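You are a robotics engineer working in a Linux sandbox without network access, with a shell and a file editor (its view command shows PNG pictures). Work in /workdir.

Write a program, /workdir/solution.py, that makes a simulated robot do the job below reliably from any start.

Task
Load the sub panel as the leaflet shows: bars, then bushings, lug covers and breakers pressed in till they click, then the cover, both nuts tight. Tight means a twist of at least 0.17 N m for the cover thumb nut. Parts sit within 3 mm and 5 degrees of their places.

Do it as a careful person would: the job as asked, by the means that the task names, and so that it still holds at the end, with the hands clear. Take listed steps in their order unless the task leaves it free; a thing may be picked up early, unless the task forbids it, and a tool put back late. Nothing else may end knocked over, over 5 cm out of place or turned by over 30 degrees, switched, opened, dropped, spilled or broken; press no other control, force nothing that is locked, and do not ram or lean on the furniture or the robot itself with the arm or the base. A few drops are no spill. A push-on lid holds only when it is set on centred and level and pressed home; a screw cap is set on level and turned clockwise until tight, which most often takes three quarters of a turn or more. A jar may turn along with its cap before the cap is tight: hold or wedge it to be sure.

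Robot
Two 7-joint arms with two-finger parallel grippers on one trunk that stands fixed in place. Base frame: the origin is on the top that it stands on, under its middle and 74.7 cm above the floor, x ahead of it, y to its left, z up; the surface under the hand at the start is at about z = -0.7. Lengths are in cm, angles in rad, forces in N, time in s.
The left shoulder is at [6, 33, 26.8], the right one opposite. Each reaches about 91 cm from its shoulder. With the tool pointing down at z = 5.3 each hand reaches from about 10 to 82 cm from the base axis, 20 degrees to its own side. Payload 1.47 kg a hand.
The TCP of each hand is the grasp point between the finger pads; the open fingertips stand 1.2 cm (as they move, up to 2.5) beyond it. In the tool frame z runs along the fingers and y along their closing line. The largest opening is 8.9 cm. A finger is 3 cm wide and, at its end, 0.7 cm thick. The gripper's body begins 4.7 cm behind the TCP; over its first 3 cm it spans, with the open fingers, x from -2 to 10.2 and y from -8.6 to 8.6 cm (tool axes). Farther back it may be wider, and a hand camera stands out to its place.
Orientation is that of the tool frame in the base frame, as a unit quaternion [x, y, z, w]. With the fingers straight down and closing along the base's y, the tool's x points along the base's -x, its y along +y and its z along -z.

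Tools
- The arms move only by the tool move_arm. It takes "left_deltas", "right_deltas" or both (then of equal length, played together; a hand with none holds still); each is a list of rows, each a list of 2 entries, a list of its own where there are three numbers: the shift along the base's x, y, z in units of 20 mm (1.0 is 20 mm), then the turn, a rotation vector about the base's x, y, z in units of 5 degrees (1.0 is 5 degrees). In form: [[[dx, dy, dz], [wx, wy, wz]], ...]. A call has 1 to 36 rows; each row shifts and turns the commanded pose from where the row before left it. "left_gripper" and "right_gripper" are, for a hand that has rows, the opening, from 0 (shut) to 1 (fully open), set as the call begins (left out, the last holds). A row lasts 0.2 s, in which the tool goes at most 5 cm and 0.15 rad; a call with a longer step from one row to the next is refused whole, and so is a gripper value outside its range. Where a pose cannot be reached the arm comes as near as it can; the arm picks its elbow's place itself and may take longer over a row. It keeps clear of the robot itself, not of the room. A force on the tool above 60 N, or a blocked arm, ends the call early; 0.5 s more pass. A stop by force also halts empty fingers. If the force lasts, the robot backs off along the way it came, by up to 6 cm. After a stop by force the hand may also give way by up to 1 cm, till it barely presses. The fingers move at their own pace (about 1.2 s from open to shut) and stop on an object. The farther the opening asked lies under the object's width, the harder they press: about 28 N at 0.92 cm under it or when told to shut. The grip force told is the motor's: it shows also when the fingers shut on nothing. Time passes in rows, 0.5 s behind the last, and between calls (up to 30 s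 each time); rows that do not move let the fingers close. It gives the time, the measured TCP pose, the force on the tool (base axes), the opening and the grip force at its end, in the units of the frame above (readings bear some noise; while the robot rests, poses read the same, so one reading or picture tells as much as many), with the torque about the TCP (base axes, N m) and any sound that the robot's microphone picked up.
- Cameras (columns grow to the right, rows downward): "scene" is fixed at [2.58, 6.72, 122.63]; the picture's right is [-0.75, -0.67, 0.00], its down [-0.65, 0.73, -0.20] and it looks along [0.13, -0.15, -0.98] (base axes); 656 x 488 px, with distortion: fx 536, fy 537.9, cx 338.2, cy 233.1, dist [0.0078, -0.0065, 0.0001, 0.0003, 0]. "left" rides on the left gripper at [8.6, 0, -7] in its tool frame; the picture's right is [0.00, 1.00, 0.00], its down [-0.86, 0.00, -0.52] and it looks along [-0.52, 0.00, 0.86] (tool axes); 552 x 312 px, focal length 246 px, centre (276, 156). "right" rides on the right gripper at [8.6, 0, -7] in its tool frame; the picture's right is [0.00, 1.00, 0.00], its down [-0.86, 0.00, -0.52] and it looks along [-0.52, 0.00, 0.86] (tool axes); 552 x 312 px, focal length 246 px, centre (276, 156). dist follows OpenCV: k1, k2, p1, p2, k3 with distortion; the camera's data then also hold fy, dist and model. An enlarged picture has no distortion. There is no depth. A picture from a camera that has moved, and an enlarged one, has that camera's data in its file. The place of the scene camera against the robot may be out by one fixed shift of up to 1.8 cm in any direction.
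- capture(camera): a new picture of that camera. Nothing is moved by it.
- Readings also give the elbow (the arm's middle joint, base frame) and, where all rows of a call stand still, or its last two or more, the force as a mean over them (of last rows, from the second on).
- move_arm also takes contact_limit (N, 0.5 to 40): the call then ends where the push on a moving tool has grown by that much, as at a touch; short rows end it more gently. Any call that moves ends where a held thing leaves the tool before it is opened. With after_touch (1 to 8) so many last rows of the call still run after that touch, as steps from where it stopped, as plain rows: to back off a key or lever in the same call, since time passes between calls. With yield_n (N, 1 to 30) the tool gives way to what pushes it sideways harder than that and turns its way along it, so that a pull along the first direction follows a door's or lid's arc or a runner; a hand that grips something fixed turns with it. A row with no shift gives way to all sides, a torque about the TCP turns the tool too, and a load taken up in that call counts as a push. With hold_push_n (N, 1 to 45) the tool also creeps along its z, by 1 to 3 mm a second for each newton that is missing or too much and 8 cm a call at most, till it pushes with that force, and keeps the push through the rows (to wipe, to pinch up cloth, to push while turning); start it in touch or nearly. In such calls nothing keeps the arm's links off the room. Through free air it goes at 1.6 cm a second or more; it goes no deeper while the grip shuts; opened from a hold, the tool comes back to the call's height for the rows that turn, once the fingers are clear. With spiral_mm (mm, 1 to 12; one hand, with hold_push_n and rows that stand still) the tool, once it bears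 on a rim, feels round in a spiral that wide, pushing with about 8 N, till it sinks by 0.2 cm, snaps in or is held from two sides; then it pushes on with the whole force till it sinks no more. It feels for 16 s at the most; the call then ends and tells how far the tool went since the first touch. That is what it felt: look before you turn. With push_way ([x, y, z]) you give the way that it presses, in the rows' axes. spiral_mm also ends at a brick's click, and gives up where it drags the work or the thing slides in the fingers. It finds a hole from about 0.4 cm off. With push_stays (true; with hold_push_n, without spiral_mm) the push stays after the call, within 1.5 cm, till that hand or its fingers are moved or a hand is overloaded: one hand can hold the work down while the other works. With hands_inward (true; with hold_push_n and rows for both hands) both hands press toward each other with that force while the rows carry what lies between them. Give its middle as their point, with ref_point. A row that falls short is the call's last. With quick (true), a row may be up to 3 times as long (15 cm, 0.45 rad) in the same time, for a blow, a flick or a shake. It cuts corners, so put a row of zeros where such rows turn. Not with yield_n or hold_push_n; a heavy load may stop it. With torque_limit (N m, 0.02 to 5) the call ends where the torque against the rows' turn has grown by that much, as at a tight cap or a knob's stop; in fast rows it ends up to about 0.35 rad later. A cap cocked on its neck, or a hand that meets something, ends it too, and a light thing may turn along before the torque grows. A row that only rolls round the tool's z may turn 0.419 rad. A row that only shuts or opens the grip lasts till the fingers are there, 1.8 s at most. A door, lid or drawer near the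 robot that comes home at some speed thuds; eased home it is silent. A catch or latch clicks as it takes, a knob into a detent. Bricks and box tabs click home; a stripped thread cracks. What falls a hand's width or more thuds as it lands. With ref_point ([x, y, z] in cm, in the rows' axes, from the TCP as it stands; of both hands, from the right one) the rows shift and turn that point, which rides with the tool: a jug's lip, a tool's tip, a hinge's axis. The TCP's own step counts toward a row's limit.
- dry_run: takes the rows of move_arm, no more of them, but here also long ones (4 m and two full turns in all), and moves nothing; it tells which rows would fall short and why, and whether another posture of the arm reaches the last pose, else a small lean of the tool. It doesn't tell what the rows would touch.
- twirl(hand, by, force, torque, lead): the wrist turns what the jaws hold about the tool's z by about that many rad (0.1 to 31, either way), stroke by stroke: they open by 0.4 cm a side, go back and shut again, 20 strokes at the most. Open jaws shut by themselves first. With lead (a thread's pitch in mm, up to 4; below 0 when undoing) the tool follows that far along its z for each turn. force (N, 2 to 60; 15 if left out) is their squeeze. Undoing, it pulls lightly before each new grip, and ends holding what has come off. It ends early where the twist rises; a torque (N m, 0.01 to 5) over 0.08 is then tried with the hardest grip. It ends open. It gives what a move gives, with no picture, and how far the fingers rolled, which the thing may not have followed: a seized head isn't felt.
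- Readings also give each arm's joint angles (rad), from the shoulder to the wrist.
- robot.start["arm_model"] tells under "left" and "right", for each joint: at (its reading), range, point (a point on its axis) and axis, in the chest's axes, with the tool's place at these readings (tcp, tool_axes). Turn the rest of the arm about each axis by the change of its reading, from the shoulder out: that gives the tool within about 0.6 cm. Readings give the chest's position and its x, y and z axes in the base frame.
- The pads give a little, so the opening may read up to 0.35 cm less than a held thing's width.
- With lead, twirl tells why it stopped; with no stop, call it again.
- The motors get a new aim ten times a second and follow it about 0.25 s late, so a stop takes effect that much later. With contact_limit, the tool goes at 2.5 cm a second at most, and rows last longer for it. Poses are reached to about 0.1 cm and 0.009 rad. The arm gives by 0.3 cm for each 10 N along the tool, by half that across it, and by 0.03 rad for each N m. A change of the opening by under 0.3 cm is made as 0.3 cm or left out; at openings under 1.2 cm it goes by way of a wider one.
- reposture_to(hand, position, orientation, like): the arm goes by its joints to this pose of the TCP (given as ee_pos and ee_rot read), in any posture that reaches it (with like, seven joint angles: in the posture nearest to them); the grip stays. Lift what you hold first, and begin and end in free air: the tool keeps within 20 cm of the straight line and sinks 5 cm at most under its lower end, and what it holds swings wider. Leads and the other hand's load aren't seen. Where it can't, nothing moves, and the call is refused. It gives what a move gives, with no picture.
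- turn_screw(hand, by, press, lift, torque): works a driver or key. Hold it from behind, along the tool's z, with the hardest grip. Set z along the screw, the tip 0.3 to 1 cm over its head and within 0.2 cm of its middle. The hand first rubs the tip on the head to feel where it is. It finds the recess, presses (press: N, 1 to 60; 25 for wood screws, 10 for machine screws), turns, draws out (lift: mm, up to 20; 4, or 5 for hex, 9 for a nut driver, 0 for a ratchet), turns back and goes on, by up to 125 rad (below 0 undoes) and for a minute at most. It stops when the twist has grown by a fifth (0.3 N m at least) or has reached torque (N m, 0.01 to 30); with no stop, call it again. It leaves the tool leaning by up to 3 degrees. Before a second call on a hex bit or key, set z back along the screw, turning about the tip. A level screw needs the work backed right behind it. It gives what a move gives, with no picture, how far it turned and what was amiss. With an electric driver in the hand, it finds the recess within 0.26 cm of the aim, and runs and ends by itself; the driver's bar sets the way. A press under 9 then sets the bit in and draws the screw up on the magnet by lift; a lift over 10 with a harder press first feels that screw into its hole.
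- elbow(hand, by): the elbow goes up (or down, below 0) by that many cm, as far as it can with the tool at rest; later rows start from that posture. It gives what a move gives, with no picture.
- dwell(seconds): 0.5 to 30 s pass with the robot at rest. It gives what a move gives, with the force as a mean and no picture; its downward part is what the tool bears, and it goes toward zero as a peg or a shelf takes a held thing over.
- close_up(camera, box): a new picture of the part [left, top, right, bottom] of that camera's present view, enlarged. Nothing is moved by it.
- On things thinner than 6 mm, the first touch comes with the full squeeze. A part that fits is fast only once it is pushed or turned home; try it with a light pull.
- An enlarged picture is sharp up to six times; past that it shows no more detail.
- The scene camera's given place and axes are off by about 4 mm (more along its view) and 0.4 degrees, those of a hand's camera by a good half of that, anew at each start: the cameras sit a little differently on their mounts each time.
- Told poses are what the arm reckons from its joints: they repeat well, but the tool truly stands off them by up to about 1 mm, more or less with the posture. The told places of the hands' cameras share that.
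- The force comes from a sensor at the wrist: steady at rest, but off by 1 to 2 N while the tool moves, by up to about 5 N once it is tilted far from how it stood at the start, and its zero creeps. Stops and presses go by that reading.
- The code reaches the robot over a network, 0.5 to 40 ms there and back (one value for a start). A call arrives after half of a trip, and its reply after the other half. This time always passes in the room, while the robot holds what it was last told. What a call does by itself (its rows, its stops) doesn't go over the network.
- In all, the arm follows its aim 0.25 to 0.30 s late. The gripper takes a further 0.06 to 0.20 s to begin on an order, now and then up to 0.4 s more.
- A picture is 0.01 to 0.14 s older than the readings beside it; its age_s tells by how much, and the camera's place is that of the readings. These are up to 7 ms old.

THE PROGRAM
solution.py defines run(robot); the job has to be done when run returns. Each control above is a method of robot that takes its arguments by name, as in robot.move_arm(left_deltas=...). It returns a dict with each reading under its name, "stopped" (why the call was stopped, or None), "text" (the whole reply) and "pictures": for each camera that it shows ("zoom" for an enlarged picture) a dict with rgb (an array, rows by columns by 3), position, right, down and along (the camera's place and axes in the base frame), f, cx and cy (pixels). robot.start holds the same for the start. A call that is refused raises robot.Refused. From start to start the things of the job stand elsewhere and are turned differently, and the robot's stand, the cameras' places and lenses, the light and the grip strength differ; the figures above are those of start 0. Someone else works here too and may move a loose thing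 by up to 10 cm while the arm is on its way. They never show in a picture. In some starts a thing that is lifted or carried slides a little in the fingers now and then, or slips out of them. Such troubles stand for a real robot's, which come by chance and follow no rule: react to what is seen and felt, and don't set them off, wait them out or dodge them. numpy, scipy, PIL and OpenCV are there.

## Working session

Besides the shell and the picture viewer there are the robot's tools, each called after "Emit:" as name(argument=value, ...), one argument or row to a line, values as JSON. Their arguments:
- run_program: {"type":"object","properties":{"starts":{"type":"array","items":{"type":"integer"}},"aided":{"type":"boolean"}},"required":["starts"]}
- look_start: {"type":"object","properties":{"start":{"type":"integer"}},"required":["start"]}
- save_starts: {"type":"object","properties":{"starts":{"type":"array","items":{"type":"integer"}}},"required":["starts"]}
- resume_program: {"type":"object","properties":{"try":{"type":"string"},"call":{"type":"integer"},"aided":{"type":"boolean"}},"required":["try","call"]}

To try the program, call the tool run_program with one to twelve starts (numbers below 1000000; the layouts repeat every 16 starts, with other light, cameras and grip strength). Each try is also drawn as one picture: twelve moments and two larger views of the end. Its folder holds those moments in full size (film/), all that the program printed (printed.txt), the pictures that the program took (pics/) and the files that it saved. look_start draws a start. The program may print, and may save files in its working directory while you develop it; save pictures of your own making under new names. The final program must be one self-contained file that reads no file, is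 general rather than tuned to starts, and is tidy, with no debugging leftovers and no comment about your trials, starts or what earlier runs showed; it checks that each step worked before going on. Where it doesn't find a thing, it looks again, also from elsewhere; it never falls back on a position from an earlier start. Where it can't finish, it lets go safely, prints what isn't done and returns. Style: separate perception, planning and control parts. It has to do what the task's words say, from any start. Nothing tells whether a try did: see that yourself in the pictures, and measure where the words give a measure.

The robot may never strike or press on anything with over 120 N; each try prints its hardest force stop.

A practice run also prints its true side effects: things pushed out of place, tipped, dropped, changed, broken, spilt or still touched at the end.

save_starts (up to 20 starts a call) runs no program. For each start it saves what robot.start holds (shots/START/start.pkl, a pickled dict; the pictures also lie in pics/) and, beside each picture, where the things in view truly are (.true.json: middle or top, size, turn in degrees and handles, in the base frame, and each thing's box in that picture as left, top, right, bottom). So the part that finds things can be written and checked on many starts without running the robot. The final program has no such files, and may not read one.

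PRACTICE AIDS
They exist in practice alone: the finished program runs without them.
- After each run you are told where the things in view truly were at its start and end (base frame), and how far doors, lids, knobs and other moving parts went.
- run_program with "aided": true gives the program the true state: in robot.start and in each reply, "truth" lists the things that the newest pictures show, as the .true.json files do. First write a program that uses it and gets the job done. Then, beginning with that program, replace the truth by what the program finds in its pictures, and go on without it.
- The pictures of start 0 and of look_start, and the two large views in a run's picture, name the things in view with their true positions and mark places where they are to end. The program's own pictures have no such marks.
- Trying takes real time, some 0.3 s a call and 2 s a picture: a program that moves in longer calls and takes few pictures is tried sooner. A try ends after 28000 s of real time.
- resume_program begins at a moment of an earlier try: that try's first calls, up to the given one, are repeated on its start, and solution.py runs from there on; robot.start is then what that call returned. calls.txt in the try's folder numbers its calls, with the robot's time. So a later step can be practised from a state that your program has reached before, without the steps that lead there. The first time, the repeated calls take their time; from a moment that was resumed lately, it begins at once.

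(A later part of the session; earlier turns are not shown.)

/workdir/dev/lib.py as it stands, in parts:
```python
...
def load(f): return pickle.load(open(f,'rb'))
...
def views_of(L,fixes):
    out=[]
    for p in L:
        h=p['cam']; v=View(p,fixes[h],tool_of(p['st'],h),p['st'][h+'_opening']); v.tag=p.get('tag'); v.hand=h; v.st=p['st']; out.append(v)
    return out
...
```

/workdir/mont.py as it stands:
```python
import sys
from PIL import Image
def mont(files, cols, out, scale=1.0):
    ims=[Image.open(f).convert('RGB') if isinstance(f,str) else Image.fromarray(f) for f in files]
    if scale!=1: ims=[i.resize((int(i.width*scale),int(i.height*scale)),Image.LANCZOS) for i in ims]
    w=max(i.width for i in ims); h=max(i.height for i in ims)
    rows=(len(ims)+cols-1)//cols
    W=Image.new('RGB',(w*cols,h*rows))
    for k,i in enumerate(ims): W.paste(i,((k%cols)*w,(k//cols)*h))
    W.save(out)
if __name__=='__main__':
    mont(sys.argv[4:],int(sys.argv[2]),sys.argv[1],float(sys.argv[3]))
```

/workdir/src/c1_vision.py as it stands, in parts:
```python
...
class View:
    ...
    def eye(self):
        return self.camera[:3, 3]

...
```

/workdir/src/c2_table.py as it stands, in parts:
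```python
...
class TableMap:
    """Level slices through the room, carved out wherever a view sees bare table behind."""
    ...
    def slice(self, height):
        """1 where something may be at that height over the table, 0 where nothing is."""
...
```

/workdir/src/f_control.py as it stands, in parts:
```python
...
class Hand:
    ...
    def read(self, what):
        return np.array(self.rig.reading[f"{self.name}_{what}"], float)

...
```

Emit:
run_program(
  starts=[16,17,18,19,21,22,23,24],
  aided=true,
)

```text
start 16: the program ran to its end; ended at 70 s after 104 calls; force stops 0; side effects: none; picture: runs/010_start16/film.png
truly, at the start (base frame, cm): silver neutral bar middle [40.3, -51.8, 0.1], turned -90.0 degrees; copper ground bar middle [44.2, -18.8, 0.1], turned -120.0 degrees; gray panel cover middle [46.5, 40.3, 2.0], turned 97.0 degrees; black double breaker middle [17.4, -26.0, 1.8], turned -105.0 degrees; black single breaker middle [34.5, -36.9, 0.6], turned 126.0 degrees; gray double breaker middle [43.7, 1.6, 1.8], turned -25.0 degrees; white single breaker middle [32.6, -49.4, 0.6], turned 158.0 degrees; black single breaker middle [56.9, -32.6, 0.6], turned -87.0 degrees; black cable bushing middle [15.5, 16.5, 0.5], turned -164.0 degrees; yellow lug cover middle [26.6, 14.6, 0.4], turned -109.0 degrees; cover thumb nut middle [34.6, 14.2, 0.1], turned -70.0 degrees; black cable bushing middle [15.1, -5.7, 0.5], turned -180.0 degrees; yellow lug cover middle [39.8, 16.9, 0.4], turned 157.0 degrees; cover thumb nut middle [25.5, 20.1, 0.1], turned -80.0 degrees; leaflet middle [63.5, -1.4, 12.6], turned -90.0 degrees
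truly, at the end (base frame, cm): silver neutral bar middle [40.3, -51.8, 0.1], turned -90.0 degrees; copper ground bar middle [44.2, -18.8, 0.1], turned -120.0 degrees; gray panel cover middle [46.5, 40.3, 2.0], turned 97.0 degrees; black double breaker middle [17.4, -26.0, 1.8], turned -105.0 degrees; gray single breaker middle [11.5, -45.5, 0.6], turned 102.0 degrees; black single breaker middle [34.5, -36.9, 0.6], turned 126.0 degrees; gray double breaker middle [43.7, 1.6, 1.8], turned -25.0 degrees; white single breaker middle [32.6, -49.4, 0.6], turned 158.0 degrees; black single breaker middle [56.9, -32.6, 0.6], turned -87.0 degrees; black cable bushing middle [15.5, 16.5, 0.5], turned -164.0 degrees; yellow lug cover middle [26.6, 14.6, 0.4], turned -109.0 degrees; cover thumb nut middle [34.6, 14.2, 0.1], turned -70.0 degrees; black cable bushing middle [15.1, -5.7, 0.5], turned -180.0 degrees; yellow lug cover middle [39.8, 16.9, 0.4], turned 157.0 degrees; cover thumb nut middle [25.5, 20.1, 0.1], turned -80.0 degrees
[28.52 -2.94 -0.49] -90.09160871551221 0.44087064266204834 70.4

start 17: the program ran to its end; ended at 66 s after 105 calls; force stops 0; side effects: none; picture: runs/010_start17/film.png
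truly, at the start (base frame, cm): silver neutral bar middle [59.6, -41.2, 0.6], turned 49.0 degrees; copper ground bar middle [41.8, -19.8, 0.6], turned -65.0 degrees; gray panel cover middle [38.6, 32.6, 2.4], turned -14.0 degrees; black double breaker middle [23.4, -36.0, 2.3], turned 97.0 degrees; gray single breaker middle [1.2, -16.0, 1.0], turned -129.0 degrees; black single breaker middle [38.2, -51.9, 1.0], turned 85.0 degrees; gray double breaker middle [41.3, -6.4, 2.3], turned -146.0 degrees; white single breaker middle [39.6, -32.7, 1.0], turned 99.0 degrees; black single breaker middle [16.4, -49.5, 1.0], turned 128.0 degrees; black cable bushing middle [29.5, 14.9, 0.9], turned -60.0 degrees; yellow lug cover middle [18.5, -3.3, 0.8], turned 70.0 degrees; cover thumb nut middle [24.2, 17.3, 0.5], turned -101.0 degrees; black cable bushing middle [36.4, 13.8, 0.9], turned 15.0 degrees; yellow lug cover middle [10.3, 2.8, 0.8], turned 9.0 degrees; cover thumb nut middle [46.4, 11.4, 0.5], turned -20.0 degrees; leaflet middle [63.2, -11.3, 13.0], turned -96.0 degrees
truly, at the end (base frame, cm): silver neutral bar middle [59.6, -41.2, 0.6], turned 49.0 degrees; copper ground bar middle [41.8, -19.8, 0.6], turned -65.0 degrees; gray panel cover middle [38.6, 32.6, 2.4], turned -14.0 degrees; gray double breaker middle [41.3, -6.4, 2.3], turned -146.0 degrees; white single breaker middle [39.6, -32.7, 1.0], turned 99.0 degrees; black single breaker middle [16.4, -49.5, 1.0], turned 128.0 degrees; black cable bushing middle [29.5, 14.9, 0.9], turned -60.0 degrees; yellow lug cover middle [18.5, -3.3, 0.8], turned 70.0 degrees; black cable bushing middle [36.4, 13.8, 0.9], turned 15.0 degrees; cover thumb nut middle [46.4, 11.4, 0.5], turned -20.0 degrees
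[28.6  -7.86 -0.07] -94.41040371449962 0.6484488844871521 66.2

start 18: the program ran to its end; ended at 71 s after 106 calls; force stops 0; side effects: none; picture: runs/010_start18/film.png
truly, at the start (base frame, cm): silver neutral bar middle [57.1, -22.1, 0.2], turned -88.0 degrees; copper ground bar middle [47.2, -0.1, 0.2], turned -93.0 degrees; gray panel cover middle [44.9, 56.2, 2.1], turned -17.0 degrees; black double breaker middle [32.3, -23.5, 1.9], turned -50.0 degrees; gray single breaker middle [29.6, -8.7, 0.7], turned -44.0 degrees; black single breaker middle [19.4, -30.7, 0.7], turned -153.0 degrees; gray double breaker middle [44.3, 23.3, 1.9], turned -5.0 degrees; white single breaker middle [12.5, -9.1, 0.7], turned -81.0 degrees; black single breaker middle [49.3, -19.5, 0.7], turned 97.0 degrees; black cable bushing middle [41.7, 6.1, 0.6], turned -128.0 degrees; yellow lug cover middle [12.5, 24.4, 0.5], turned 66.0 degrees; cover thumb nut middle [18.3, 26.7, 0.2], turned 108.0 degrees; black cable bushing middle [6.5, 21.9, 0.6], turned -42.0 degrees; yellow lug cover middle [45.1, 34.1, 0.5], turned 21.0 degrees; cover thumb nut middle [24.9, 33.1, 0.2], turned 67.0 degrees; leaflet middle [64.8, 19.4, 12.7], turned -87.0 degrees
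truly, at the end (base frame, cm): silver neutral bar middle [57.1, -22.1, 0.2], turned -88.0 degrees; copper ground bar middle [47.2, -0.1, 0.2], turned -93.0 degrees; gray panel cover middle [44.9, 56.2, 2.1], turned -17.0 degrees; black double breaker middle [32.3, -23.5, 1.9], turned -50.0 degrees; gray single breaker middle [29.6, -8.7, 0.7], turned -44.0 degrees; black single breaker middle [19.4, -30.7, 0.7], turned -153.0 degrees; gray double breaker middle [44.3, 23.3, 1.9], turned -5.0 degrees; white single breaker middle [12.5, -9.1, 0.7], turned -81.0 degrees; black single breaker middle [49.3, -19.5, 0.7], turned 97.0 degrees; black cable bushing middle [41.7, 6.1, 0.6], turned -128.0 degrees; yellow lug cover middle [12.5, 24.4, 0.5], turned 66.0 degrees; cover thumb nut middle [18.3, 26.7, 0.2], turned 108.0 degrees; black cable bushing middle [6.5, 21.9, 0.6], turned -42.0 degrees; yellow lug cover middle [45.1, 34.1, 0.5], turned 21.0 degrees; cover thumb nut middle [24.9, 33.1, 0.2], turned 67.0 degrees; panel cover rest middle [41.8, 52.4, 0.1], turned -89.0 degrees
[29.14 15.05 -0.49] -86.27438985697025 0.6499248147010803 71.0

start 19: the program ran to its end; ended at 68 s after 95 calls; force stops 0; side effects: none; picture: runs/010_start19/film.png
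truly, at the start (base frame, cm): silver neutral bar middle [57.2, -1.6, -0.2], turned 45.0 degrees; copper ground bar middle [42.1, 5.6, -0.2], turned -74.0 degrees; gray panel cover middle [33.5, 72.7, 1.5], turned 166.0 degrees; black double breaker middle [29.7, 3.5, 1.5], turned -84.0 degrees; gray single breaker middle [25.7, -19.0, 0.3], turned -107.0 degrees; gray double breaker middle [41.8, 21.2, 1.5], turned -76.0 degrees; white single breaker middle [16.7, 4.8, 0.3], turned 119.0 degrees; black single breaker middle [34.2, -7.2, 0.3], turned -79.0 degrees; black cable bushing middle [15.3, 50.1, 0.2], turned 82.0 degrees; yellow lug cover middle [13.3, 20.9, 0.1], turned 72.0 degrees; cover thumb nut middle [51.1, 31.0, -0.2], turned 40.0 degrees; black cable bushing middle [39.4, 47.0, 0.2], turned -125.0 degrees; yellow lug cover middle [50.5, 36.7, 0.1], turned 158.0 degrees; cover thumb nut middle [51.7, 21.8, -0.2], turned 165.0 degrees; panel cover rest middle [33.8, 64.5, -0.3], turned 98.0 degrees
truly, at the end (base frame, cm): silver neutral bar middle [57.2, -1.6, -0.2], turned 45.0 degrees; copper ground bar middle [42.1, 5.6, -0.2], turned -74.0 degrees; gray panel cover middle [33.5, 72.7, 1.5], turned 166.0 degrees; black double breaker middle [29.7, 3.5, 1.5], turned -84.0 degrees; gray single breaker middle [25.7, -19.0, 0.3], turned -107.0 degrees; gray double breaker middle [41.8, 21.2, 1.5], turned -76.0 degrees; white single breaker middle [16.7, 4.8, 0.3], turned 119.0 degrees; black single breaker middle [34.2, -7.2, 0.3], turned -79.0 degrees; black cable bushing middle [15.3, 50.1, 0.2], turned 82.0 degrees; yellow lug cover middle [13.3, 20.9, 0.1], turned 72.0 degrees; cover thumb nut middle [51.1, 31.0, -0.2], turned 40.0 degrees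; black cable bushing middle [39.4, 47.0, 0.2], turned -125.0 degrees; yellow lug cover middle [50.5, 36.7, 0.1], turned 158.0 degrees; cover thumb nut middle [51.7, 21.8, -0.2], turned 165.0 degrees; panel cover rest middle [33.8, 64.5, -0.3], turned 98.0 degrees
none right [32.94 38.35 27.78]
none right [25.19 25.59 28.11]
[28.93 25.36 -0.94] -92.76624172494073 0.517498791217804 68.3

start 21: the program ran to its end; ended at 75 s after 105 calls; force stops 0; side effects: none; picture: runs/010_start21/film.png
truly, at the start (base frame, cm): silver neutral bar middle [36.3, -20.5, -0.1], turned 9.0 degrees; copper ground bar middle [55.8, -14.8, -0.1], turned 165.0 degrees; gray panel cover middle [48.1, 57.6, 1.8], turned 11.0 degrees; black double breaker middle [34.4, -8.5, 1.6], turned -26.0 degrees; gray single breaker middle [6.3, -10.6, 0.4], turned -147.0 degrees; black single breaker middle [18.8, -6.2, 0.4], turned 21.0 degrees; gray double breaker middle [23.3, -17.9, 1.6], turned -142.0 degrees; white single breaker middle [51.7, -26.1, 0.4], turned 105.0 degrees; black single breaker middle [20.2, -34.0, 0.4], turned -162.0 degrees; black cable bushing middle [43.4, 17.3, 0.3], turned -51.0 degrees; yellow lug cover middle [10.5, 15.0, 0.2], turned 12.0 degrees; cover thumb nut middle [15.5, 29.2, -0.1], turned -15.0 degrees; black cable bushing middle [38.4, 31.4, 0.3], turned -89.0 degrees; yellow lug cover middle [50.3, 29.5, 0.2], turned 146.0 degrees; cover thumb nut middle [42.5, 25.0, -0.1], turned -24.0 degrees; leaflet middle [66.4, 16.5, 12.4], turned -90.0 degrees
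truly, at the end (base frame, cm): silver neutral bar middle [36.3, -20.5, -0.1], turned 9.0 degrees; copper ground bar middle [55.8, -14.8, -0.1], turned 165.0 degrees; gray panel cover middle [48.1, 57.6, 1.8], turned 11.0 degrees; black double breaker middle [34.4, -8.5, 1.6], turned -26.0 degrees; gray single breaker middle [6.3, -10.6, 0.4], turned -147.0 degrees; black single breaker middle [18.8, -6.2, 0.4], turned 21.0 degrees; gray double breaker middle [23.3, -17.9, 1.6], turned -142.0 degrees; white single breaker middle [51.7, -26.1, 0.4], turned 105.0 degrees; black single breaker middle [20.2, -34.0, 0.4], turned -162.0 degrees; black cable bushing middle [43.4, 17.3, 0.3], turned -51.0 degrees; yellow lug cover middle [10.5, 15.0, 0.2], turned 12.0 degrees; black cable bushing middle [38.4, 31.4, 0.3], turned -89.0 degrees; yellow lug cover middle [50.3, 29.5, 0.2], turned 146.0 degrees; cover thumb nut middle [42.5, 25.0, -0.1], turned -24.0 degrees; panel cover rest middle [43.4, 52.7, -0.2], turned -98.0 degrees
[30.83 13.93 -0.76] -92.7733217650736 0.6074954867362976 74.8

start 22: the program ran to its end; ended at 67 s after 106 calls; force stops 0; side effects: none; picture: runs/010_start22/film.png
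truly, at the start (base frame, cm): silver neutral bar middle [45.2, -60.0, 0.4], turned 129.0 degrees; copper ground bar middle [42.9, -45.6, 0.4], turned -57.0 degrees; gray panel cover middle [44.5, 22.3, 2.3], turned 175.0 degrees; black double breaker middle [24.5, -37.1, 2.1], turned -66.0 degrees; gray single breaker middle [12.9, -14.3, 0.8], turned -31.0 degrees; black single breaker middle [43.8, -28.9, 0.8], turned -56.0 degrees; gray double breaker middle [30.9, -47.3, 2.1], turned 111.0 degrees; white single breaker middle [23.0, -61.5, 0.8], turned -69.0 degrees; black single breaker middle [11.4, -44.7, 0.8], turned 110.0 degrees; black cable bushing middle [10.1, 13.0, 0.7], turned 87.0 degrees; yellow lug cover middle [42.2, 7.4, 0.6], turned 168.0 degrees; cover thumb nut middle [43.9, -9.0, 0.3], turned -20.0 degrees; black cable bushing middle [22.6, 9.2, 0.7], turned 74.0 degrees; yellow lug cover middle [29.0, 5.7, 0.6], turned -92.0 degrees; cover thumb nut middle [44.5, -0.8, 0.3], turned 119.0 degrees; leaflet middle [64.8, -16.9, 12.8], turned -93.0 degrees
truly, at the end (base frame, cm): silver neutral bar middle [45.2, -60.0, 0.4], turned 129.0 degrees; copper ground bar middle [42.9, -45.6, 0.4], turned -57.0 degrees; gray panel cover middle [44.5, 22.3, 2.3], turned 175.0 degrees; black double breaker middle [24.5, -37.1, 2.1], turned -66.0 degrees; gray single breaker middle [12.9, -14.3, 0.8], turned -31.0 degrees; black single breaker middle [43.8, -28.9, 0.8], turned -56.0 degrees; gray double breaker middle [30.9, -47.3, 2.1], turned 111.0 degrees; white single breaker middle [23.0, -61.5, 0.8], turned -69.0 degrees; black single breaker middle [11.4, -44.7, 0.8], turned 110.0 degrees; black cable bushing middle [10.1, 13.0, 0.7],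 turned 87.0 degrees; yellow lug cover middle [42.2, 7.4, 0.6], turned 168.0 degrees; cover thumb nut middle [43.9, -9.0, 0.3], turned -20.0 degrees; black cable bushing middle [22.6, 9.2, 0.7], turned 74.0 degrees; yellow lug cover middle [29.0, 5.7, 0.6], turned -92.0 degrees; cover thumb nut middle [44.5, -0.8, 0.3], turned 119.0 degrees
[ 30.   -14.88  -0.27] -93.3722461767123 0.5143302083015442 66.7

start 23: the program ran to its end; ended at 76 s after 106 calls; force stops 0; side effects: none; picture: runs/010_start23/film.png
truly, at the start (base frame, cm): silver neutral bar middle [31.4, -47.3, 0.3], turned 118.0 degrees; copper ground bar middle [60.3, -33.2, 0.3], turned -95.0 degrees; gray panel cover middle [39.0, 40.6, 2.2], turned -136.0 degrees; black double breaker middle [19.9, -18.6, 2.0], turned 23.0 degrees; gray single breaker middle [49.3, -19.0, 0.8], turned -123.0 degrees; black single breaker middle [40.1, -41.1, 0.8], turned -166.0 degrees; gray double breaker middle [14.8, -6.9, 2.0], turned -72.0 degrees; white single breaker middle [51.8, -38.1, 0.8], turned 71.0 degrees; black single breaker middle [37.1, -22.2, 0.8], turned -11.0 degrees; black cable bushing middle [36.1, 20.2, 0.7], turned -66.0 degrees; cover thumb nut middle [51.2, 15.6, 0.3], turned 113.0 degrees; black cable bushing middle [11.3, 24.0, 0.7], turned 64.0 degrees; yellow lug cover middle [46.7, -7.2, 0.6], turned 152.0 degrees; cover thumb nut middle [41.3, 13.1, 0.3], turned -13.0 degrees; leaflet middle [66.8, 2.1, 12.8], turned -81.0 degrees; panel cover rest middle [41.7, 37.7, 0.2], turned -63.0 degrees
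truly, at the end (base frame, cm): silver neutral bar middle [31.4, -47.3, 0.3], turned 118.0 degrees; copper ground bar middle [60.3, -33.2, 0.3], turned -95.0 degrees; gray panel cover middle [39.0, 40.6, 2.2], turned -136.0 degrees; gray single breaker middle [49.3, -19.0, 0.8], turned -123.0 degrees; white single breaker middle [51.8, -38.1, 0.8], turned 71.0 degrees; black single breaker middle [37.1, -22.2, 0.8], turned -11.0 degrees; black cable bushing middle [36.1, 20.2, 0.7], turned -66.0 degrees; cover thumb nut middle [51.2, 15.6, 0.3], turned 113.0 degrees; black cable bushing middle [11.3, 24.0, 0.7], turned 64.0 degrees; yellow lug cover middle [46.7, -7.2, 0.6], turned 152.0 degrees; cover thumb nut middle [41.3, 13.1, 0.3], turned -13.0 degrees
[31.55 -1.48 -0.35] -83.89978105642444 0.6035661101341248 75.5

start 24: the program ran to its end; ended at 60 s after 93 calls; force stops 0; side effects: none; picture: runs/010_start24/film.png
truly, at the start (base frame, cm): silver neutral bar middle [56.9, -59.2, 0.1], turned 120.0 degrees; copper ground bar middle [44.0, -62.8, 0.1], turned 78.0 degrees; gray panel cover middle [19.6, 13.3, 1.9], turned 177.0 degrees; black double breaker middle [37.9, -46.8, 1.8], turned 17.0 degrees; gray single breaker middle [23.7, -61.2, 0.5], turned 31.0 degrees; black single breaker middle [42.3, -34.9, 2.6], turned 166.0 degrees; gray double breaker middle [10.9, -71.6, 1.8], turned -145.0 degrees; white single breaker middle [21.7, -49.8, 0.5], turned -51.0 degrees; black single breaker middle [34.4, -60.3, 0.5], turned -67.0 degrees; black cable bushing middle [17.2, -4.5, 0.5], turned -115.0 degrees; yellow lug cover middle [38.8, -18.1, 0.4], turned 6.0 degrees; cover thumb nut middle [44.5, -14.6, 0.1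], turned -121.0 degrees; black cable bushing middle [12.5, -22.3, 0.5], turned 90.0 degrees; yellow lug cover middle [36.8, -5.2, 0.4], turned 49.0 degrees; cover thumb nut middle [41.3, -8.9, 0.1], turned 75.0 degrees; leaflet middle [61.4, -24.3, 12.6], turned -97.0 degrees
truly, at the end (base frame, cm): silver neutral bar middle [56.9, -59.2, 0.1], turned 120.0 degrees; copper ground bar middle [44.0, -62.8, 0.1], turned 78.0 degrees; gray panel cover middle [19.6, 13.3, 1.9], turned 177.0 degrees; black double breaker middle [37.9, -46.8, 1.8], turned 17.0 degrees; gray single breaker middle [23.7, -61.2, 0.5], turned 31.0 degrees; black single breaker middle [42.3, -34.9, 2.6], turned 166.0 degrees; gray double breaker middle [10.9, -71.6, 1.8], turned -145.0 degrees; white single breaker middle [21.7, -49.8, 0.5], turned -51.0 degrees; black single breaker middle [34.4, -60.3, 0.5], turned -67.0 degrees; black cable bushing middle [17.2, -4.5, 0.5], turned -115.0 degrees; yellow lug cover middle [38.8, -18.1, 0.4], turned 6.0 degrees; cover thumb nut middle [44.5, -14.6, 0.1], turned -121.0 degrees; black cable bushing middle [12.5, -22.3, 0.5], turned 90.0 degrees; yellow lug cover middle [36.8, -5.2, 0.4], turned 49.0 degrees; cover thumb nut middle [41.3, -8.9, 0.1], turned 75.0 degrees
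none left [ 29.47 -37.52  28.7 ]
none left [ 22.97 -23.99  28.88]
[ 26.51 -24.24  -0.57] -92.91569636458912 0.5207504034042358 59.9
```

Emit:
run_program(
  starts=[20,25,26,27,28,29,30,31],
  aided=true,
)

```text
start 20: the program ran to its end; ended at 78 s after 107 calls; force stops 0; side effects: none; picture: runs/011_start20/film.png
truly, at the start (base frame, cm): silver neutral bar middle [33.1, -47.7, 0.2], turned 152.0 degrees; copper ground bar middle [53.5, -38.9, 0.2], turned -28.0 degrees; gray panel cover middle [31.2, 44.5, 2.1], turned 99.0 degrees; black double breaker middle [15.0, 6.6, 1.9], turned -15.0 degrees; gray single breaker middle [12.5, -4.8, 0.7], turned 9.0 degrees; black single breaker middle [47.8, -12.5, 0.7], turned 44.0 degrees; gray double breaker middle [57.8, -27.8, 1.9], turned -46.0 degrees; white single breaker middle [28.8, -29.9, 0.7], turned -28.0 degrees; black single breaker middle [41.1, -27.1, 0.7], turned -128.0 degrees; black cable bushing middle [43.6, 16.6, 0.6], turned -4.0 degrees; yellow lug cover middle [48.2, 2.8, 0.5], turned -122.0 degrees; cover thumb nut middle [47.2, 34.2, 0.2], turned -25.0 degrees; black cable bushing middle [54.2, 5.1, 0.6], turned -23.0 degrees; yellow lug cover middle [49.3, 24.2, 0.5], turned -166.0 degrees; leaflet middle [68.2, -0.2, 12.7], turned -90.0 degrees
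truly, at the end (base frame, cm): silver neutral bar middle [33.1, -47.7, 0.2], turned 152.0 degrees; copper ground bar middle [53.5, -38.9, 0.2], turned -28.0 degrees; gray panel cover middle [31.2, 44.5, 2.1], turned 99.0 degrees; black double breaker middle [15.0, 6.6, 1.9], turned -15.0 degrees; gray single breaker middle [12.5, -4.8, 0.7], turned 9.0 degrees; black single breaker middle [47.8, -12.5, 0.7], turned 44.0 degrees; gray double breaker middle [57.8, -27.8, 1.9], turned -46.0 degrees; white single breaker middle [28.8, -29.9, 0.7], turned -28.0 degrees; black single breaker middle [41.1, -27.1, 0.7], turned -128.0 degrees; black cable bushing middle [43.6, 16.6, 0.6], turned -4.0 degrees; yellow lug cover middle [48.2, 2.8, 0.5], turned -122.0 degrees; cover thumb nut middle [47.2, 34.2, 0.2], turned -25.0 degrees; black cable bushing middle [54.2, 5.1, 0.6], turned -23.0 degrees; yellow lug cover middle [49.3, 24.2, 0.5], turned -166.0 degrees; panel cover rest middle [32.1, 39.9, 0.1], turned -85.0 degrees
[31.55  0.08 -0.55] -89.20193163029826 0.6451184749603271 77.9

start 25: the program ran to its end; ended at 72 s after 106 calls; force stops 0; side effects: none; picture: runs/011_start25/film.png
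truly, at the start (base frame, cm): silver neutral bar middle [32.8, -4.8, 0.6], turned 40.0 degrees; copper ground bar middle [47.9, 2.8, 0.6], turned 105.0 degrees; gray panel cover middle [36.8, 55.9, 2.2], turned -132.0 degrees; black double breaker middle [46.1, -17.6, 2.3], turned 68.0 degrees; gray single breaker middle [17.2, -22.5, 1.0], turned -62.0 degrees; black single breaker middle [13.7, 3.8, 1.0], turned 48.0 degrees; gray double breaker middle [16.1, -8.6, 2.3], turned -3.0 degrees; white single breaker middle [28.8, -27.9, 1.0], turned -98.0 degrees; black single breaker middle [61.9, -18.2, 1.0], turned -142.0 degrees; black cable bushing middle [37.6, 16.3, 0.9], turned 159.0 degrees; yellow lug cover middle [41.6, 22.2, 0.8], turned -4.0 degrees; cover thumb nut middle [43.1, 33.2, 0.5], turned -24.0 degrees; black cable bushing middle [12.1, 17.3, 0.9], turned -99.0 degrees; yellow lug cover middle [42.8, 15.7, 0.8], turned -113.0 degrees; cover thumb nut middle [42.2, 1.2, 0.5], turned 83.0 degrees; leaflet middle [61.4, 14.9, 13.0], turned -80.0 degrees
truly, at the end (base frame, cm): silver neutral bar middle [32.8, -4.8, 0.6], turned 40.0 degrees; copper ground bar middle [47.9, 2.8, 0.6], turned 105.0 degrees; gray panel cover middle [36.8, 55.9, 2.2], turned -132.0 degrees; black double breaker middle [46.1, -17.6, 2.3], turned 68.0 degrees; gray single breaker middle [17.2, -22.5, 1.0], turned -62.0 degrees; black single breaker middle [13.7, 3.8, 1.0], turned 48.0 degrees; gray double breaker middle [16.1, -8.6, 2.3], turned -3.0 degrees; white single breaker middle [28.8, -27.9, 1.0], turned -98.0 degrees; black single breaker middle [61.9, -18.2, 1.0], turned -142.0 degrees; black cable bushing middle [37.6, 16.3, 0.9], turned 159.0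 degrees; yellow lug cover middle [41.6, 22.2, 0.8], turned -4.0 degrees; cover thumb nut middle [43.1, 33.2, 0.5], turned -24.0 degrees; black cable bushing middle [12.1, 17.3, 0.9], turned -99.0 degrees; yellow lug cover middle [42.8, 15.7, 0.8], turned -113.0 degrees; cover thumb nut middle [42.2, 1.2, 0.5], turned 83.0 degrees; panel cover rest middle [36.8, 47.5, 0.5], turned -90.0 degrees
[26.38 12.73 -0.09] -83.85941882853156 0.5345280766487122 72.0

start 26: the program ran to its end; ended at 77 s after 106 calls; force stops 0; side effects: none; picture: runs/011_start26/film.png
truly, at the start (base frame, cm): silver neutral bar middle [47.2, -25.0, 0.1], turned -34.0 degrees; copper ground bar middle [1.1, -19.8, 0.1], turned 55.0 degrees; gray panel cover middle [40.0, 34.4, 2.0], turned -4.0 degrees; black double breaker middle [34.2, -21.2, 1.8], turned -168.0 degrees; gray single breaker middle [16.0, -6.9, 0.5], turned 2.0 degrees; black single breaker middle [21.9, -30.1, 2.6], turned -107.0 degrees; gray double breaker middle [22.1, -44.8, 1.8], turned -41.0 degrees; white single breaker middle [52.1, -38.6, 0.5], turned 139.0 degrees; black single breaker middle [40.4, -44.9, 0.5], turned -133.0 degrees; black cable bushing middle [45.1, 16.9, 0.4], turned 164.0 degrees; yellow lug cover middle [15.6, 1.2, 0.3], turned 139.0 degrees; cover thumb nut middle [46.1, 2.3, 0.0], turned -176.0 degrees; black cable bushing middle [8.9, 12.6, 0.4], turned -150.0 degrees; cover thumb nut middle [43.5, 7.6, 0.0], turned 63.0 degrees
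truly, at the end (base frame, cm): silver neutral bar middle [47.2, -25.0, 0.1], turned -34.0 degrees; copper ground bar middle [1.1, -19.8, 0.1], turned 55.0 degrees; gray panel cover middle [40.0, 34.4, 2.0], turned -4.0 degrees; black double breaker middle [34.2, -21.2, 1.8], turned -168.0 degrees; gray single breaker middle [16.0, -6.9, 0.5], turned 2.0 degrees; black single breaker middle [21.9, -30.1, 2.6], turned -107.0 degrees; gray double breaker middle [22.1, -44.8, 1.8], turned -41.0 degrees; white single breaker middle [52.1, -38.6, 0.5], turned 139.0 degrees; black single breaker middle [40.4, -44.9, 0.5], turned -133.0 degrees; black cable bushing middle [45.1, 16.9, 0.4], turned 164.0 degrees; yellow lug cover middle [15.6, 1.2, 0.3], turned 139.0 degrees; cover thumb nut middle [46.1, 2.3, 0.0], turned -176.0 degrees; black cable bushing middle [8.9, 12.6, 0.4], turned -150.0 degrees; cover thumb nut middle [43.5, 7.6, 0.0], turned 63.0 degrees
[30.52  1.62 -0.58] -94.74058513962821 0.5660700798034668 76.7

start 27: the program ran to its end; ended at 54 s after 85 calls; force stops 0; side effects: none; picture: runs/011_start27/film.png
truly, at the start (base frame, cm): silver neutral bar middle [46.4, -56.4, 0.4], turned 10.0 degrees; copper ground bar middle [22.8, -39.3, 0.4], turned 160.0 degrees; gray panel cover middle [26.1, 16.2, 2.3], turned 174.0 degrees; black double breaker middle [12.6, -23.1, 2.1], turned 13.0 degrees; gray single breaker middle [37.7, -46.7, 0.9], turned 27.0 degrees; black single breaker middle [25.2, -48.1, 0.9], turned -55.0 degrees; gray double breaker middle [41.3, -32.9, 2.1], turned -119.0 degrees; black single breaker middle [38.7, -63.7, 0.9], turned 104.0 degrees; black cable bushing middle [12.9, -5.5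, 0.8], turned -179.0 degrees; yellow lug cover middle [47.3, -2.3, 0.7], turned 103.0 degrees; cover thumb nut middle [40.9, -5.9, 0.4], turned -119.0 degrees; black cable bushing middle [39.9, -0.1, 0.8], turned 123.0 degrees; yellow lug cover middle [49.3, -18.1, 0.7], turned -58.0 degrees; cover thumb nut middle [57.5, 6.0, 0.4], turned 70.0 degrees; leaflet middle [64.0, -23.5, 12.9], turned -94.0 degrees; panel cover rest middle [28.6, 17.3, 0.3], turned -87.0 degrees
truly, at the end (base frame, cm): silver neutral bar middle [46.4, -56.4, 0.4], turned 10.0 degrees; copper ground bar middle [22.8, -39.3, 0.4], turned 160.0 degrees; gray panel cover middle [26.1, 16.2, 2.3], turned 174.0 degrees; black double breaker middle [12.6, -23.1, 2.1], turned 13.0 degrees; gray single breaker middle [37.7, -46.7, 0.9], turned 27.0 degrees; black single breaker middle [25.2, -48.1, 0.9], turned -55.0 degrees; gray double breaker middle [41.3, -32.9, 2.1], turned -119.0 degrees; white single breaker middle [19.8, -67.0, 0.9], turned -65.0 degrees; black single breaker middle [38.7, -63.7, 0.9], turned 104.0 degrees; yellow lug cover middle [47.3, -2.3, 0.7], turned 103.0 degrees; cover thumb nut middle [40.9, -5.9, 0.4], turned -119.0 degrees; black cable bushing middle [39.9, -0.1, 0.8], turned 123.0 degrees; yellow lug cover middle [49.3, -18.1, 0.7], turned -58.0 degrees; cover thumb nut middle [57.5, 6.0, 0.4], turned 70.0 degrees
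none left [-13.91 -68.84  29.56]
none left [-10.07 -53.85  28.42]
none left [  3.9  -49.59  27.35]
none left [  0.28 -63.43  26.91]
[ -8.6  -58.75  -0.34] 47.04794643349837 0.09367512166500092 54.0

start 28: the program ran to its end; ended at 72 s after 103 calls; force stops 0; side effects: none; picture: runs/011_start28/film.png
truly, at the start (base frame, cm): silver neutral bar middle [30.8, -56.8, 0.1], turned -28.0 degrees; copper ground bar middle [48.6, -38.8, 0.1], turned 92.0 degrees; gray panel cover middle [47.7, 37.4, 1.7], turned -5.0 degrees; black double breaker middle [19.4, -32.3, 1.8], turned -117.0 degrees; gray single breaker middle [9.1, -12.6, 0.6], turned 87.0 degrees; black single breaker middle [36.2, -29.5, 0.6], turned 14.0 degrees; gray double breaker middle [14.2, -1.9, 1.8], turned -28.0 degrees; white single breaker middle [45.4, -11.8, 0.6], turned -56.0 degrees; black single breaker middle [11.4, -44.3, 0.6], turned -87.0 degrees; black cable bushing middle [50.8, -3.3, 0.5], turned 69.0 degrees; yellow lug cover middle [45.1, -1.2, 0.4], turned -62.0 degrees; black cable bushing middle [15.2, 7.0, 0.5], turned -119.0 degrees; yellow lug cover middle [20.2, 20.0, 0.4], turned 102.0 degrees; cover thumb nut middle [47.4, 8.3, 0.1], turned 81.0 degrees; leaflet middle [64.8, -15.5, 12.6], turned -97.0 degrees
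truly, at the end (base frame, cm): silver neutral bar middle [30.8, -56.8, 0.1], turned -28.0 degrees; copper ground bar middle [48.6, -38.8, 0.1], turned 92.0 degrees; gray panel cover middle [47.7, 37.4, 1.7], turned -5.0 degrees; black double breaker middle [19.4, -32.3, 1.8], turned -117.0 degrees; gray single breaker middle [9.1, -12.6, 0.6], turned 87.0 degrees; black single breaker middle [36.2, -29.5, 0.6], turned 14.0 degrees; gray double breaker middle [14.2, -1.9, 1.8], turned -28.0 degrees; white single breaker middle [45.4, -11.8, 0.6], turned -56.0 degrees; black single breaker middle [11.4, -44.3, 0.6], turned -87.0 degrees; black cable bushing middle [50.8, -3.3, 0.5], turned 69.0 degrees; yellow lug cover middle [45.1, -1.2, 0.4], turned -62.0 degrees; black cable bushing middle [15.2, 7.0, 0.5], turned -119.0 degrees; yellow lug cover middle [20.2, 20.0, 0.4], turned 102.0 degrees; cover thumb nut middle [47.4, 8.3, 0.1], turned 81.0 degrees
[29.79 -7.13 -0.52] -96.45141151487856 0.5604808926582336 71.8

start 29: the program ran to its end; ended at 67 s after 94 calls; force stops 0; side effects: none; picture: runs/011_start29/film.png
truly, at the start (base frame, cm): silver neutral bar middle [43.9, -63.7, -0.1], turned 20.0 degrees; copper ground bar middle [46.6, -48.1, -0.1], turned -83.0 degrees; gray panel cover middle [36.5, 15.6, 1.8], turned -99.0 degrees; black double breaker middle [55.5, -54.2, 1.6], turned -135.0 degrees; gray single breaker middle [7.4, -48.7, 0.4], turned -41.0 degrees; black single breaker middle [10.4, -60.1, 0.4], turned 164.0 degrees; gray double breaker middle [26.7, -45.5, 1.6], turned 106.0 degrees; white single breaker middle [37.7, -53.8, 0.4], turned -162.0 degrees; black single breaker middle [22.9, -62.4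, 0.4], turned -124.0 degrees; yellow lug cover middle [50.3, 2.0, 0.2], turned -22.0 degrees; cover thumb nut middle [48.2, -23.3, -0.1], turned -81.0 degrees; black cable bushing middle [15.9, -24.3, 0.3], turned -40.0 degrees; yellow lug cover middle [39.7, -40.7, 0.2], turned 42.0 degrees; cover thumb nut middle [45.9, -7.7, -0.1], turned 56.0 degrees; panel cover rest middle [42.4, 10.5, -0.2], turned -94.0 degrees
truly, at the end (base frame, cm): silver neutral bar middle [43.9, -63.7, -0.1], turned 20.0 degrees; copper ground bar middle [46.6, -48.1, -0.1], turned -83.0 degrees; gray panel cover middle [36.5, 15.6, 1.8], turned -99.0 degrees; black double breaker middle [55.5, -54.2, 1.6], turned -135.0 degrees; gray single breaker middle [7.4, -48.7, 0.4], turned -41.0 degrees; black single breaker middle [10.4, -60.1, 0.4], turned 164.0 degrees; gray double breaker middle [26.7, -45.5, 1.6], turned 106.0 degrees; white single breaker middle [37.7, -53.8, 0.4], turned -162.0 degrees; black single breaker middle [22.9, -62.4, 0.4], turned -124.0 degrees; black cable bushing middle [15.1, -8.8, 0.3], turned 63.0 degrees; yellow lug cover middle [50.3, 2.0, 0.2], turned -22.0 degrees; cover thumb nut middle [48.2, -23.3, -0.1], turned -81.0 degrees; black cable bushing middle [15.9, -24.3, 0.3], turned -40.0 degrees; yellow lug cover middle [39.7, -40.7, 0.2], turned 42.0 degrees; cover thumb nut middle [45.9, -7.7, -0.1], turned 56.0 degrees
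none left [ 32.97 -37.04  27.47]
none left [ 26.27 -23.62  27.67]
[ 29.63 -23.86  -0.78] -92.39601654908596 0.5462262034416199 66.7

start 30: the program ran to its end; ended at 73 s after 106 calls; force stops 0; side effects: none; picture: runs/011_start30/film.png
truly, at the start (base frame, cm): silver neutral bar middle [22.7, -8.9, 0.1], turned -30.0 degrees; copper ground bar middle [56.0, -17.6, 0.1], turned -131.0 degrees; gray panel cover middle [26.5, 56.2, 1.8], turned 20.0 degrees; black double breaker middle [21.6, -22.4, 1.8], turned 41.0 degrees; gray single breaker middle [35.0, -31.3, 0.5], turned -42.0 degrees; black single breaker middle [43.5, -23.3, 0.5], turned 36.0 degrees; gray double breaker middle [38.0, -9.9, 1.8], turned 113.0 degrees; white single breaker middle [9.2, 14.2, 0.5], turned -161.0 degrees; black single breaker middle [46.0, 0.0, 0.5], turned 77.0 degrees; black cable bushing middle [17.5, 20.5, 0.4], turned 66.0 degrees; yellow lug cover middle [37.9, 29.7, 0.3], turned 128.0 degrees; cover thumb nut middle [28.9, 35.4, 0.0], turned -36.0 degrees; black cable bushing middle [42.6, 24.0, 0.4], turned -120.0 degrees; yellow lug cover middle [45.7, 16.6, 0.3], turned 132.0 degrees; cover thumb nut middle [49.6, 11.2, 0.0], turned -51.0 degrees; leaflet middle [64.1, 12.3, 12.5], turned -97.0 degrees
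truly, at the end (base frame, cm): silver neutral bar middle [22.7, -8.9, 0.1], turned -30.0 degrees; copper ground bar middle [56.0, -17.6, 0.1], turned -131.0 degrees; gray panel cover middle [26.5, 56.2, 1.8], turned 20.0 degrees; black double breaker middle [21.6, -22.4, 1.8], turned 41.0 degrees; gray single breaker middle [35.0, -31.3, 0.5], turned -42.0 degrees; black single breaker middle [43.5, -23.3, 0.5], turned 36.0 degrees; gray double breaker middle [38.0, -9.9, 1.8], turned 113.0 degrees; white single breaker middle [9.2, 14.2, 0.5], turned -161.0 degrees; black single breaker middle [46.0, 0.0, 0.5], turned 77.0 degrees; black cable bushing middle [17.5, 20.5, 0.4], turned 66.0 degrees; yellow lug cover middle [37.9, 29.7, 0.3], turned 128.0 degrees; cover thumb nut middle [28.9, 35.4, 0.0], turned -36.0 degrees; black cable bushing middle [42.6, 24.0, 0.4], turned -120.0 degrees; yellow lug cover middle [45.7, 16.6, 0.3], turned 132.0 degrees; cover thumb nut middle [49.6, 11.2, 0.0], turned -51.0 degrees; panel cover rest middle [26.8, 49.3, 0.0], turned 75.0 degrees
[29.12 13.09 -0.6 ] -95.44929040084916 0.5111390352249146 72.7

start 31: the program ran to its end; ended at 71 s after 96 calls; force stops 0; side effects: none; picture: runs/011_start31/film.png
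truly, at the start (base frame, cm): silver neutral bar middle [52.9, -9.3, 0.4], turned 155.0 degrees; copper ground bar middle [41.1, -4.8, 0.4], turned 113.0 degrees; gray panel cover middle [20.2, 65.7, 2.0], turned -7.0 degrees; black double breaker middle [2.4, 12.6, 2.1], turned 73.0 degrees; gray single breaker middle [24.5, -29.8, 0.8], turned 170.0 degrees; black single breaker middle [16.2, -10.1, 0.8], turned -133.0 degrees; gray double breaker middle [29.3, -3.3, 2.1], turned 106.0 degrees; white single breaker middle [42.9, -21.7, 0.8], turned -171.0 degrees; black single breaker middle [42.1, 16.0, 0.8], turned 43.0 degrees; black cable bushing middle [37.0, 29.6, 0.7], turned 143.0 degrees; yellow lug cover middle [41.9, 36.1, 0.6], turned -128.0 degrees; cover thumb nut middle [35.3, 35.6, 0.3], turned -149.0 degrees; black cable bushing middle [36.5, 44.6, 0.7], turned 91.0 degrees; yellow lug cover middle [42.3, 41.9, 0.6], turned -1.0 degrees; cover thumb nut middle [18.2, 42.9, 0.3], turned -165.0 degrees; leaflet middle [60.1, 23.0, 12.8], turned -81.0 degrees
truly, at the end (base frame, cm): silver neutral bar middle [52.9, -9.3, 0.4], turned 155.0 degrees; copper ground bar middle [41.1, -4.8, 0.4], turned 113.0 degrees; gray panel cover middle [20.2, 65.7, 2.0], turned -7.0 degrees; black double breaker middle [2.4, 12.6, 2.1], turned 73.0 degrees; gray single breaker middle [24.5, -29.8, 0.8], turned 170.0 degrees; black single breaker middle [16.2, -10.1, 0.8], turned -133.0 degrees; gray double breaker middle [29.3, -3.3, 2.1], turned 106.0 degrees; white single breaker middle [42.9, -21.7, 0.8], turned -171.0 degrees; black single breaker middle [42.1, 16.0, 0.8], turned 43.0 degrees; black cable bushing middle [37.0, 29.6, 0.7], turned 143.0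 degrees; yellow lug cover middle [41.9, 36.1, 0.6], turned -128.0 degrees; cover thumb nut middle [35.3, 35.6, 0.3], turned -149.0 degrees; black cable bushing middle [36.5, 44.6, 0.7], turned 91.0 degrees; yellow lug cover middle [42.3, 41.9, 0.6], turned -1.0 degrees; cover thumb nut middle [18.2, 42.9, 0.3], turned -165.0 degrees; panel cover rest middle [27.1, 58.6, 0.3], turned -67.0 degrees
none right [28.33 32.56 28.67]
none right [22.48 18.69 28.77]
[25.83 19.42 -0.2 ] -84.41050102034839 0.6665903925895691 70.8
```

```bash
cd /workdir; mkdir -p data; for d in runs/010_start* runs/011_start*; do s=${d##*start}; cp $d/survey.pkl data/survey$s.pkl; done; du -sh data; python3 - <<'E'
s=open('src/b_models.py').read()
print(s[:2600])
E
cat > dev/t_map.py <<'E'
from lib import *
ims=[]
for s in (27,16,19,24,26,31):
    fx={'left':np.eye(4),'right':np.eye(4)}
    V=views_of(load(f'/workdir/data/survey{s}.pkl'),fx); V=[v for v in V if v.tag=='survey']
    M=TableMap(V,-0.6,(-10,-90),(80,100),0.3)
    ims.append(np.uint8(np.dstack([M.slice(h) for h in (8.7,1.5,1.5)])*255)[::-1])
mont(ims,6,'/tmp/m.png',1)
E
cd dev; python3 t_map.py
```

```text
546M	data
# =============================================================================
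# Models: the panel, its parts and the robot
# =============================================================================
# The panel's frame lies on the table under its middle. Its x runs along the
# row of breakers, away from the lugs; its y points to the neutral bar.

FLOOR, PAN, RIM = 2.0, 4.4, 8.7
PITCH = 2.54
PIN_X, PIN_Y, POST_TOP = 5.5, 6.3, 4.3
HOLE_X, HOLE_Y = 12.6, 3.0
LUG_X, LUG_Y, LUG_FOOT = -12.8, 2.6, 4.0
STUDS, STUD_TOP = ((-13.6, 7.1), (13.6, -7.1)), 10.3
COVER_THICK, KNOB_Y = 0.25, 5.0
SHOULDER, FACE = 4.2, 5.6
LABEL_Y = (-0.59, 1.23)
# The row of breakers: the colour of each label, its middle and its poles.
WAYS = (("red", -3.0, 2), ("orange", -1.5, 1), ("blue", -0.5, 1),
        ("green", 1.0, 2), ("white", 2.5, 1), ("blue", 3.5, 1))

LABELS = union(box((x * PITCH - n * PITCH / 2 + 0.19, x * PITCH + n * PITCH / 2 - 0.19),
                   LABEL_Y, (PAN, PAN)) for _, x, n in WAYS)
CASE = union([box(15.25, (8.5 * s, 8.75 * s), (FLOOR - 0.2, RIM)) for s in (-1, 1)]
             + [box((15.0 * s, 15.25 * s), 8.75, (FLOOR - 0.2, RIM)) for s in (-1, 1)]
             + [box(15.0, 8.5, (FLOOR - 0.2, FLOOR))])
BATTENS = union(box((7.2 * s, 11.0 * s), 11.3, (0, FLOOR - 0.2)) for s in (-1, 1))
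INSIDE = union(
    [box(10.35, 3.9, (FLOOR, PAN)), box((-13.6, -10.35), 3.9, (FLOOR, 3.6))]
    + [box(10.35, (3.9 * s, 4.15 * s), (FLOOR, 5.0)) for s in (-1, 1)]
    + [box((x * PITCH - 0.055, x * PITCH + 0.055), (2.03, 3.23), (PAN, 5.4))
       for x in np.arange(-3.5, 4)]
    + [cylinder(PIN_X * a, PIN_Y * b, d, z) for a in (-1, 1) for b in (-1, 1)
       for d, z in ((1.4, (FLOOR, POST_TOP)), (0.5, (POST_TOP, 5.5)))]
    + [box((LUG_X - 0.7, LUG_X + 0.7), (LUG_Y * s - 0.7, LUG_Y * s + 0.7), (3.6, 5.1))
       for s in (-1, 1)]
    + [cylinder(HOLE_X, HOLE_Y * s, 2.2, (FLOOR, FLOOR)) for s in (-1, 1)]
    + [cylinder(x, y, d, z) for x, y in STUDS
       for d, z in ((1.4, (FLOOR, RIM)), (0.6, (RIM, STUD_TOP)))])
PANEL = CASE + INSIDE + LABELS

# The leaflet's frame lies under the middle of its front edge, x pointing behind it.
LEAFLET_FACE = box((0, 29.7), 21.0, (-0.2, 0)).at(turn("y", -63))
LEAFLET = LEAFLET_FACE + box((7, 19.5), 16.0, (0, 12))


def breaker_shape(poles):
    """Upright, with the slot that takes the stab toward +y."""
    side = poles * PITCH / 2 - 0.05
    return (box(side, 3.78, (0, SHOULDER)) + box(side, 2.18, (SHOULDER, FACE))
            + box(side - 0.7, (-1.2, -0.4), (FACE, 6.6)))


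BAR = (box(7.0, 0.55, (0, 1.6))
       + union(cylinder(PIN_X 
```

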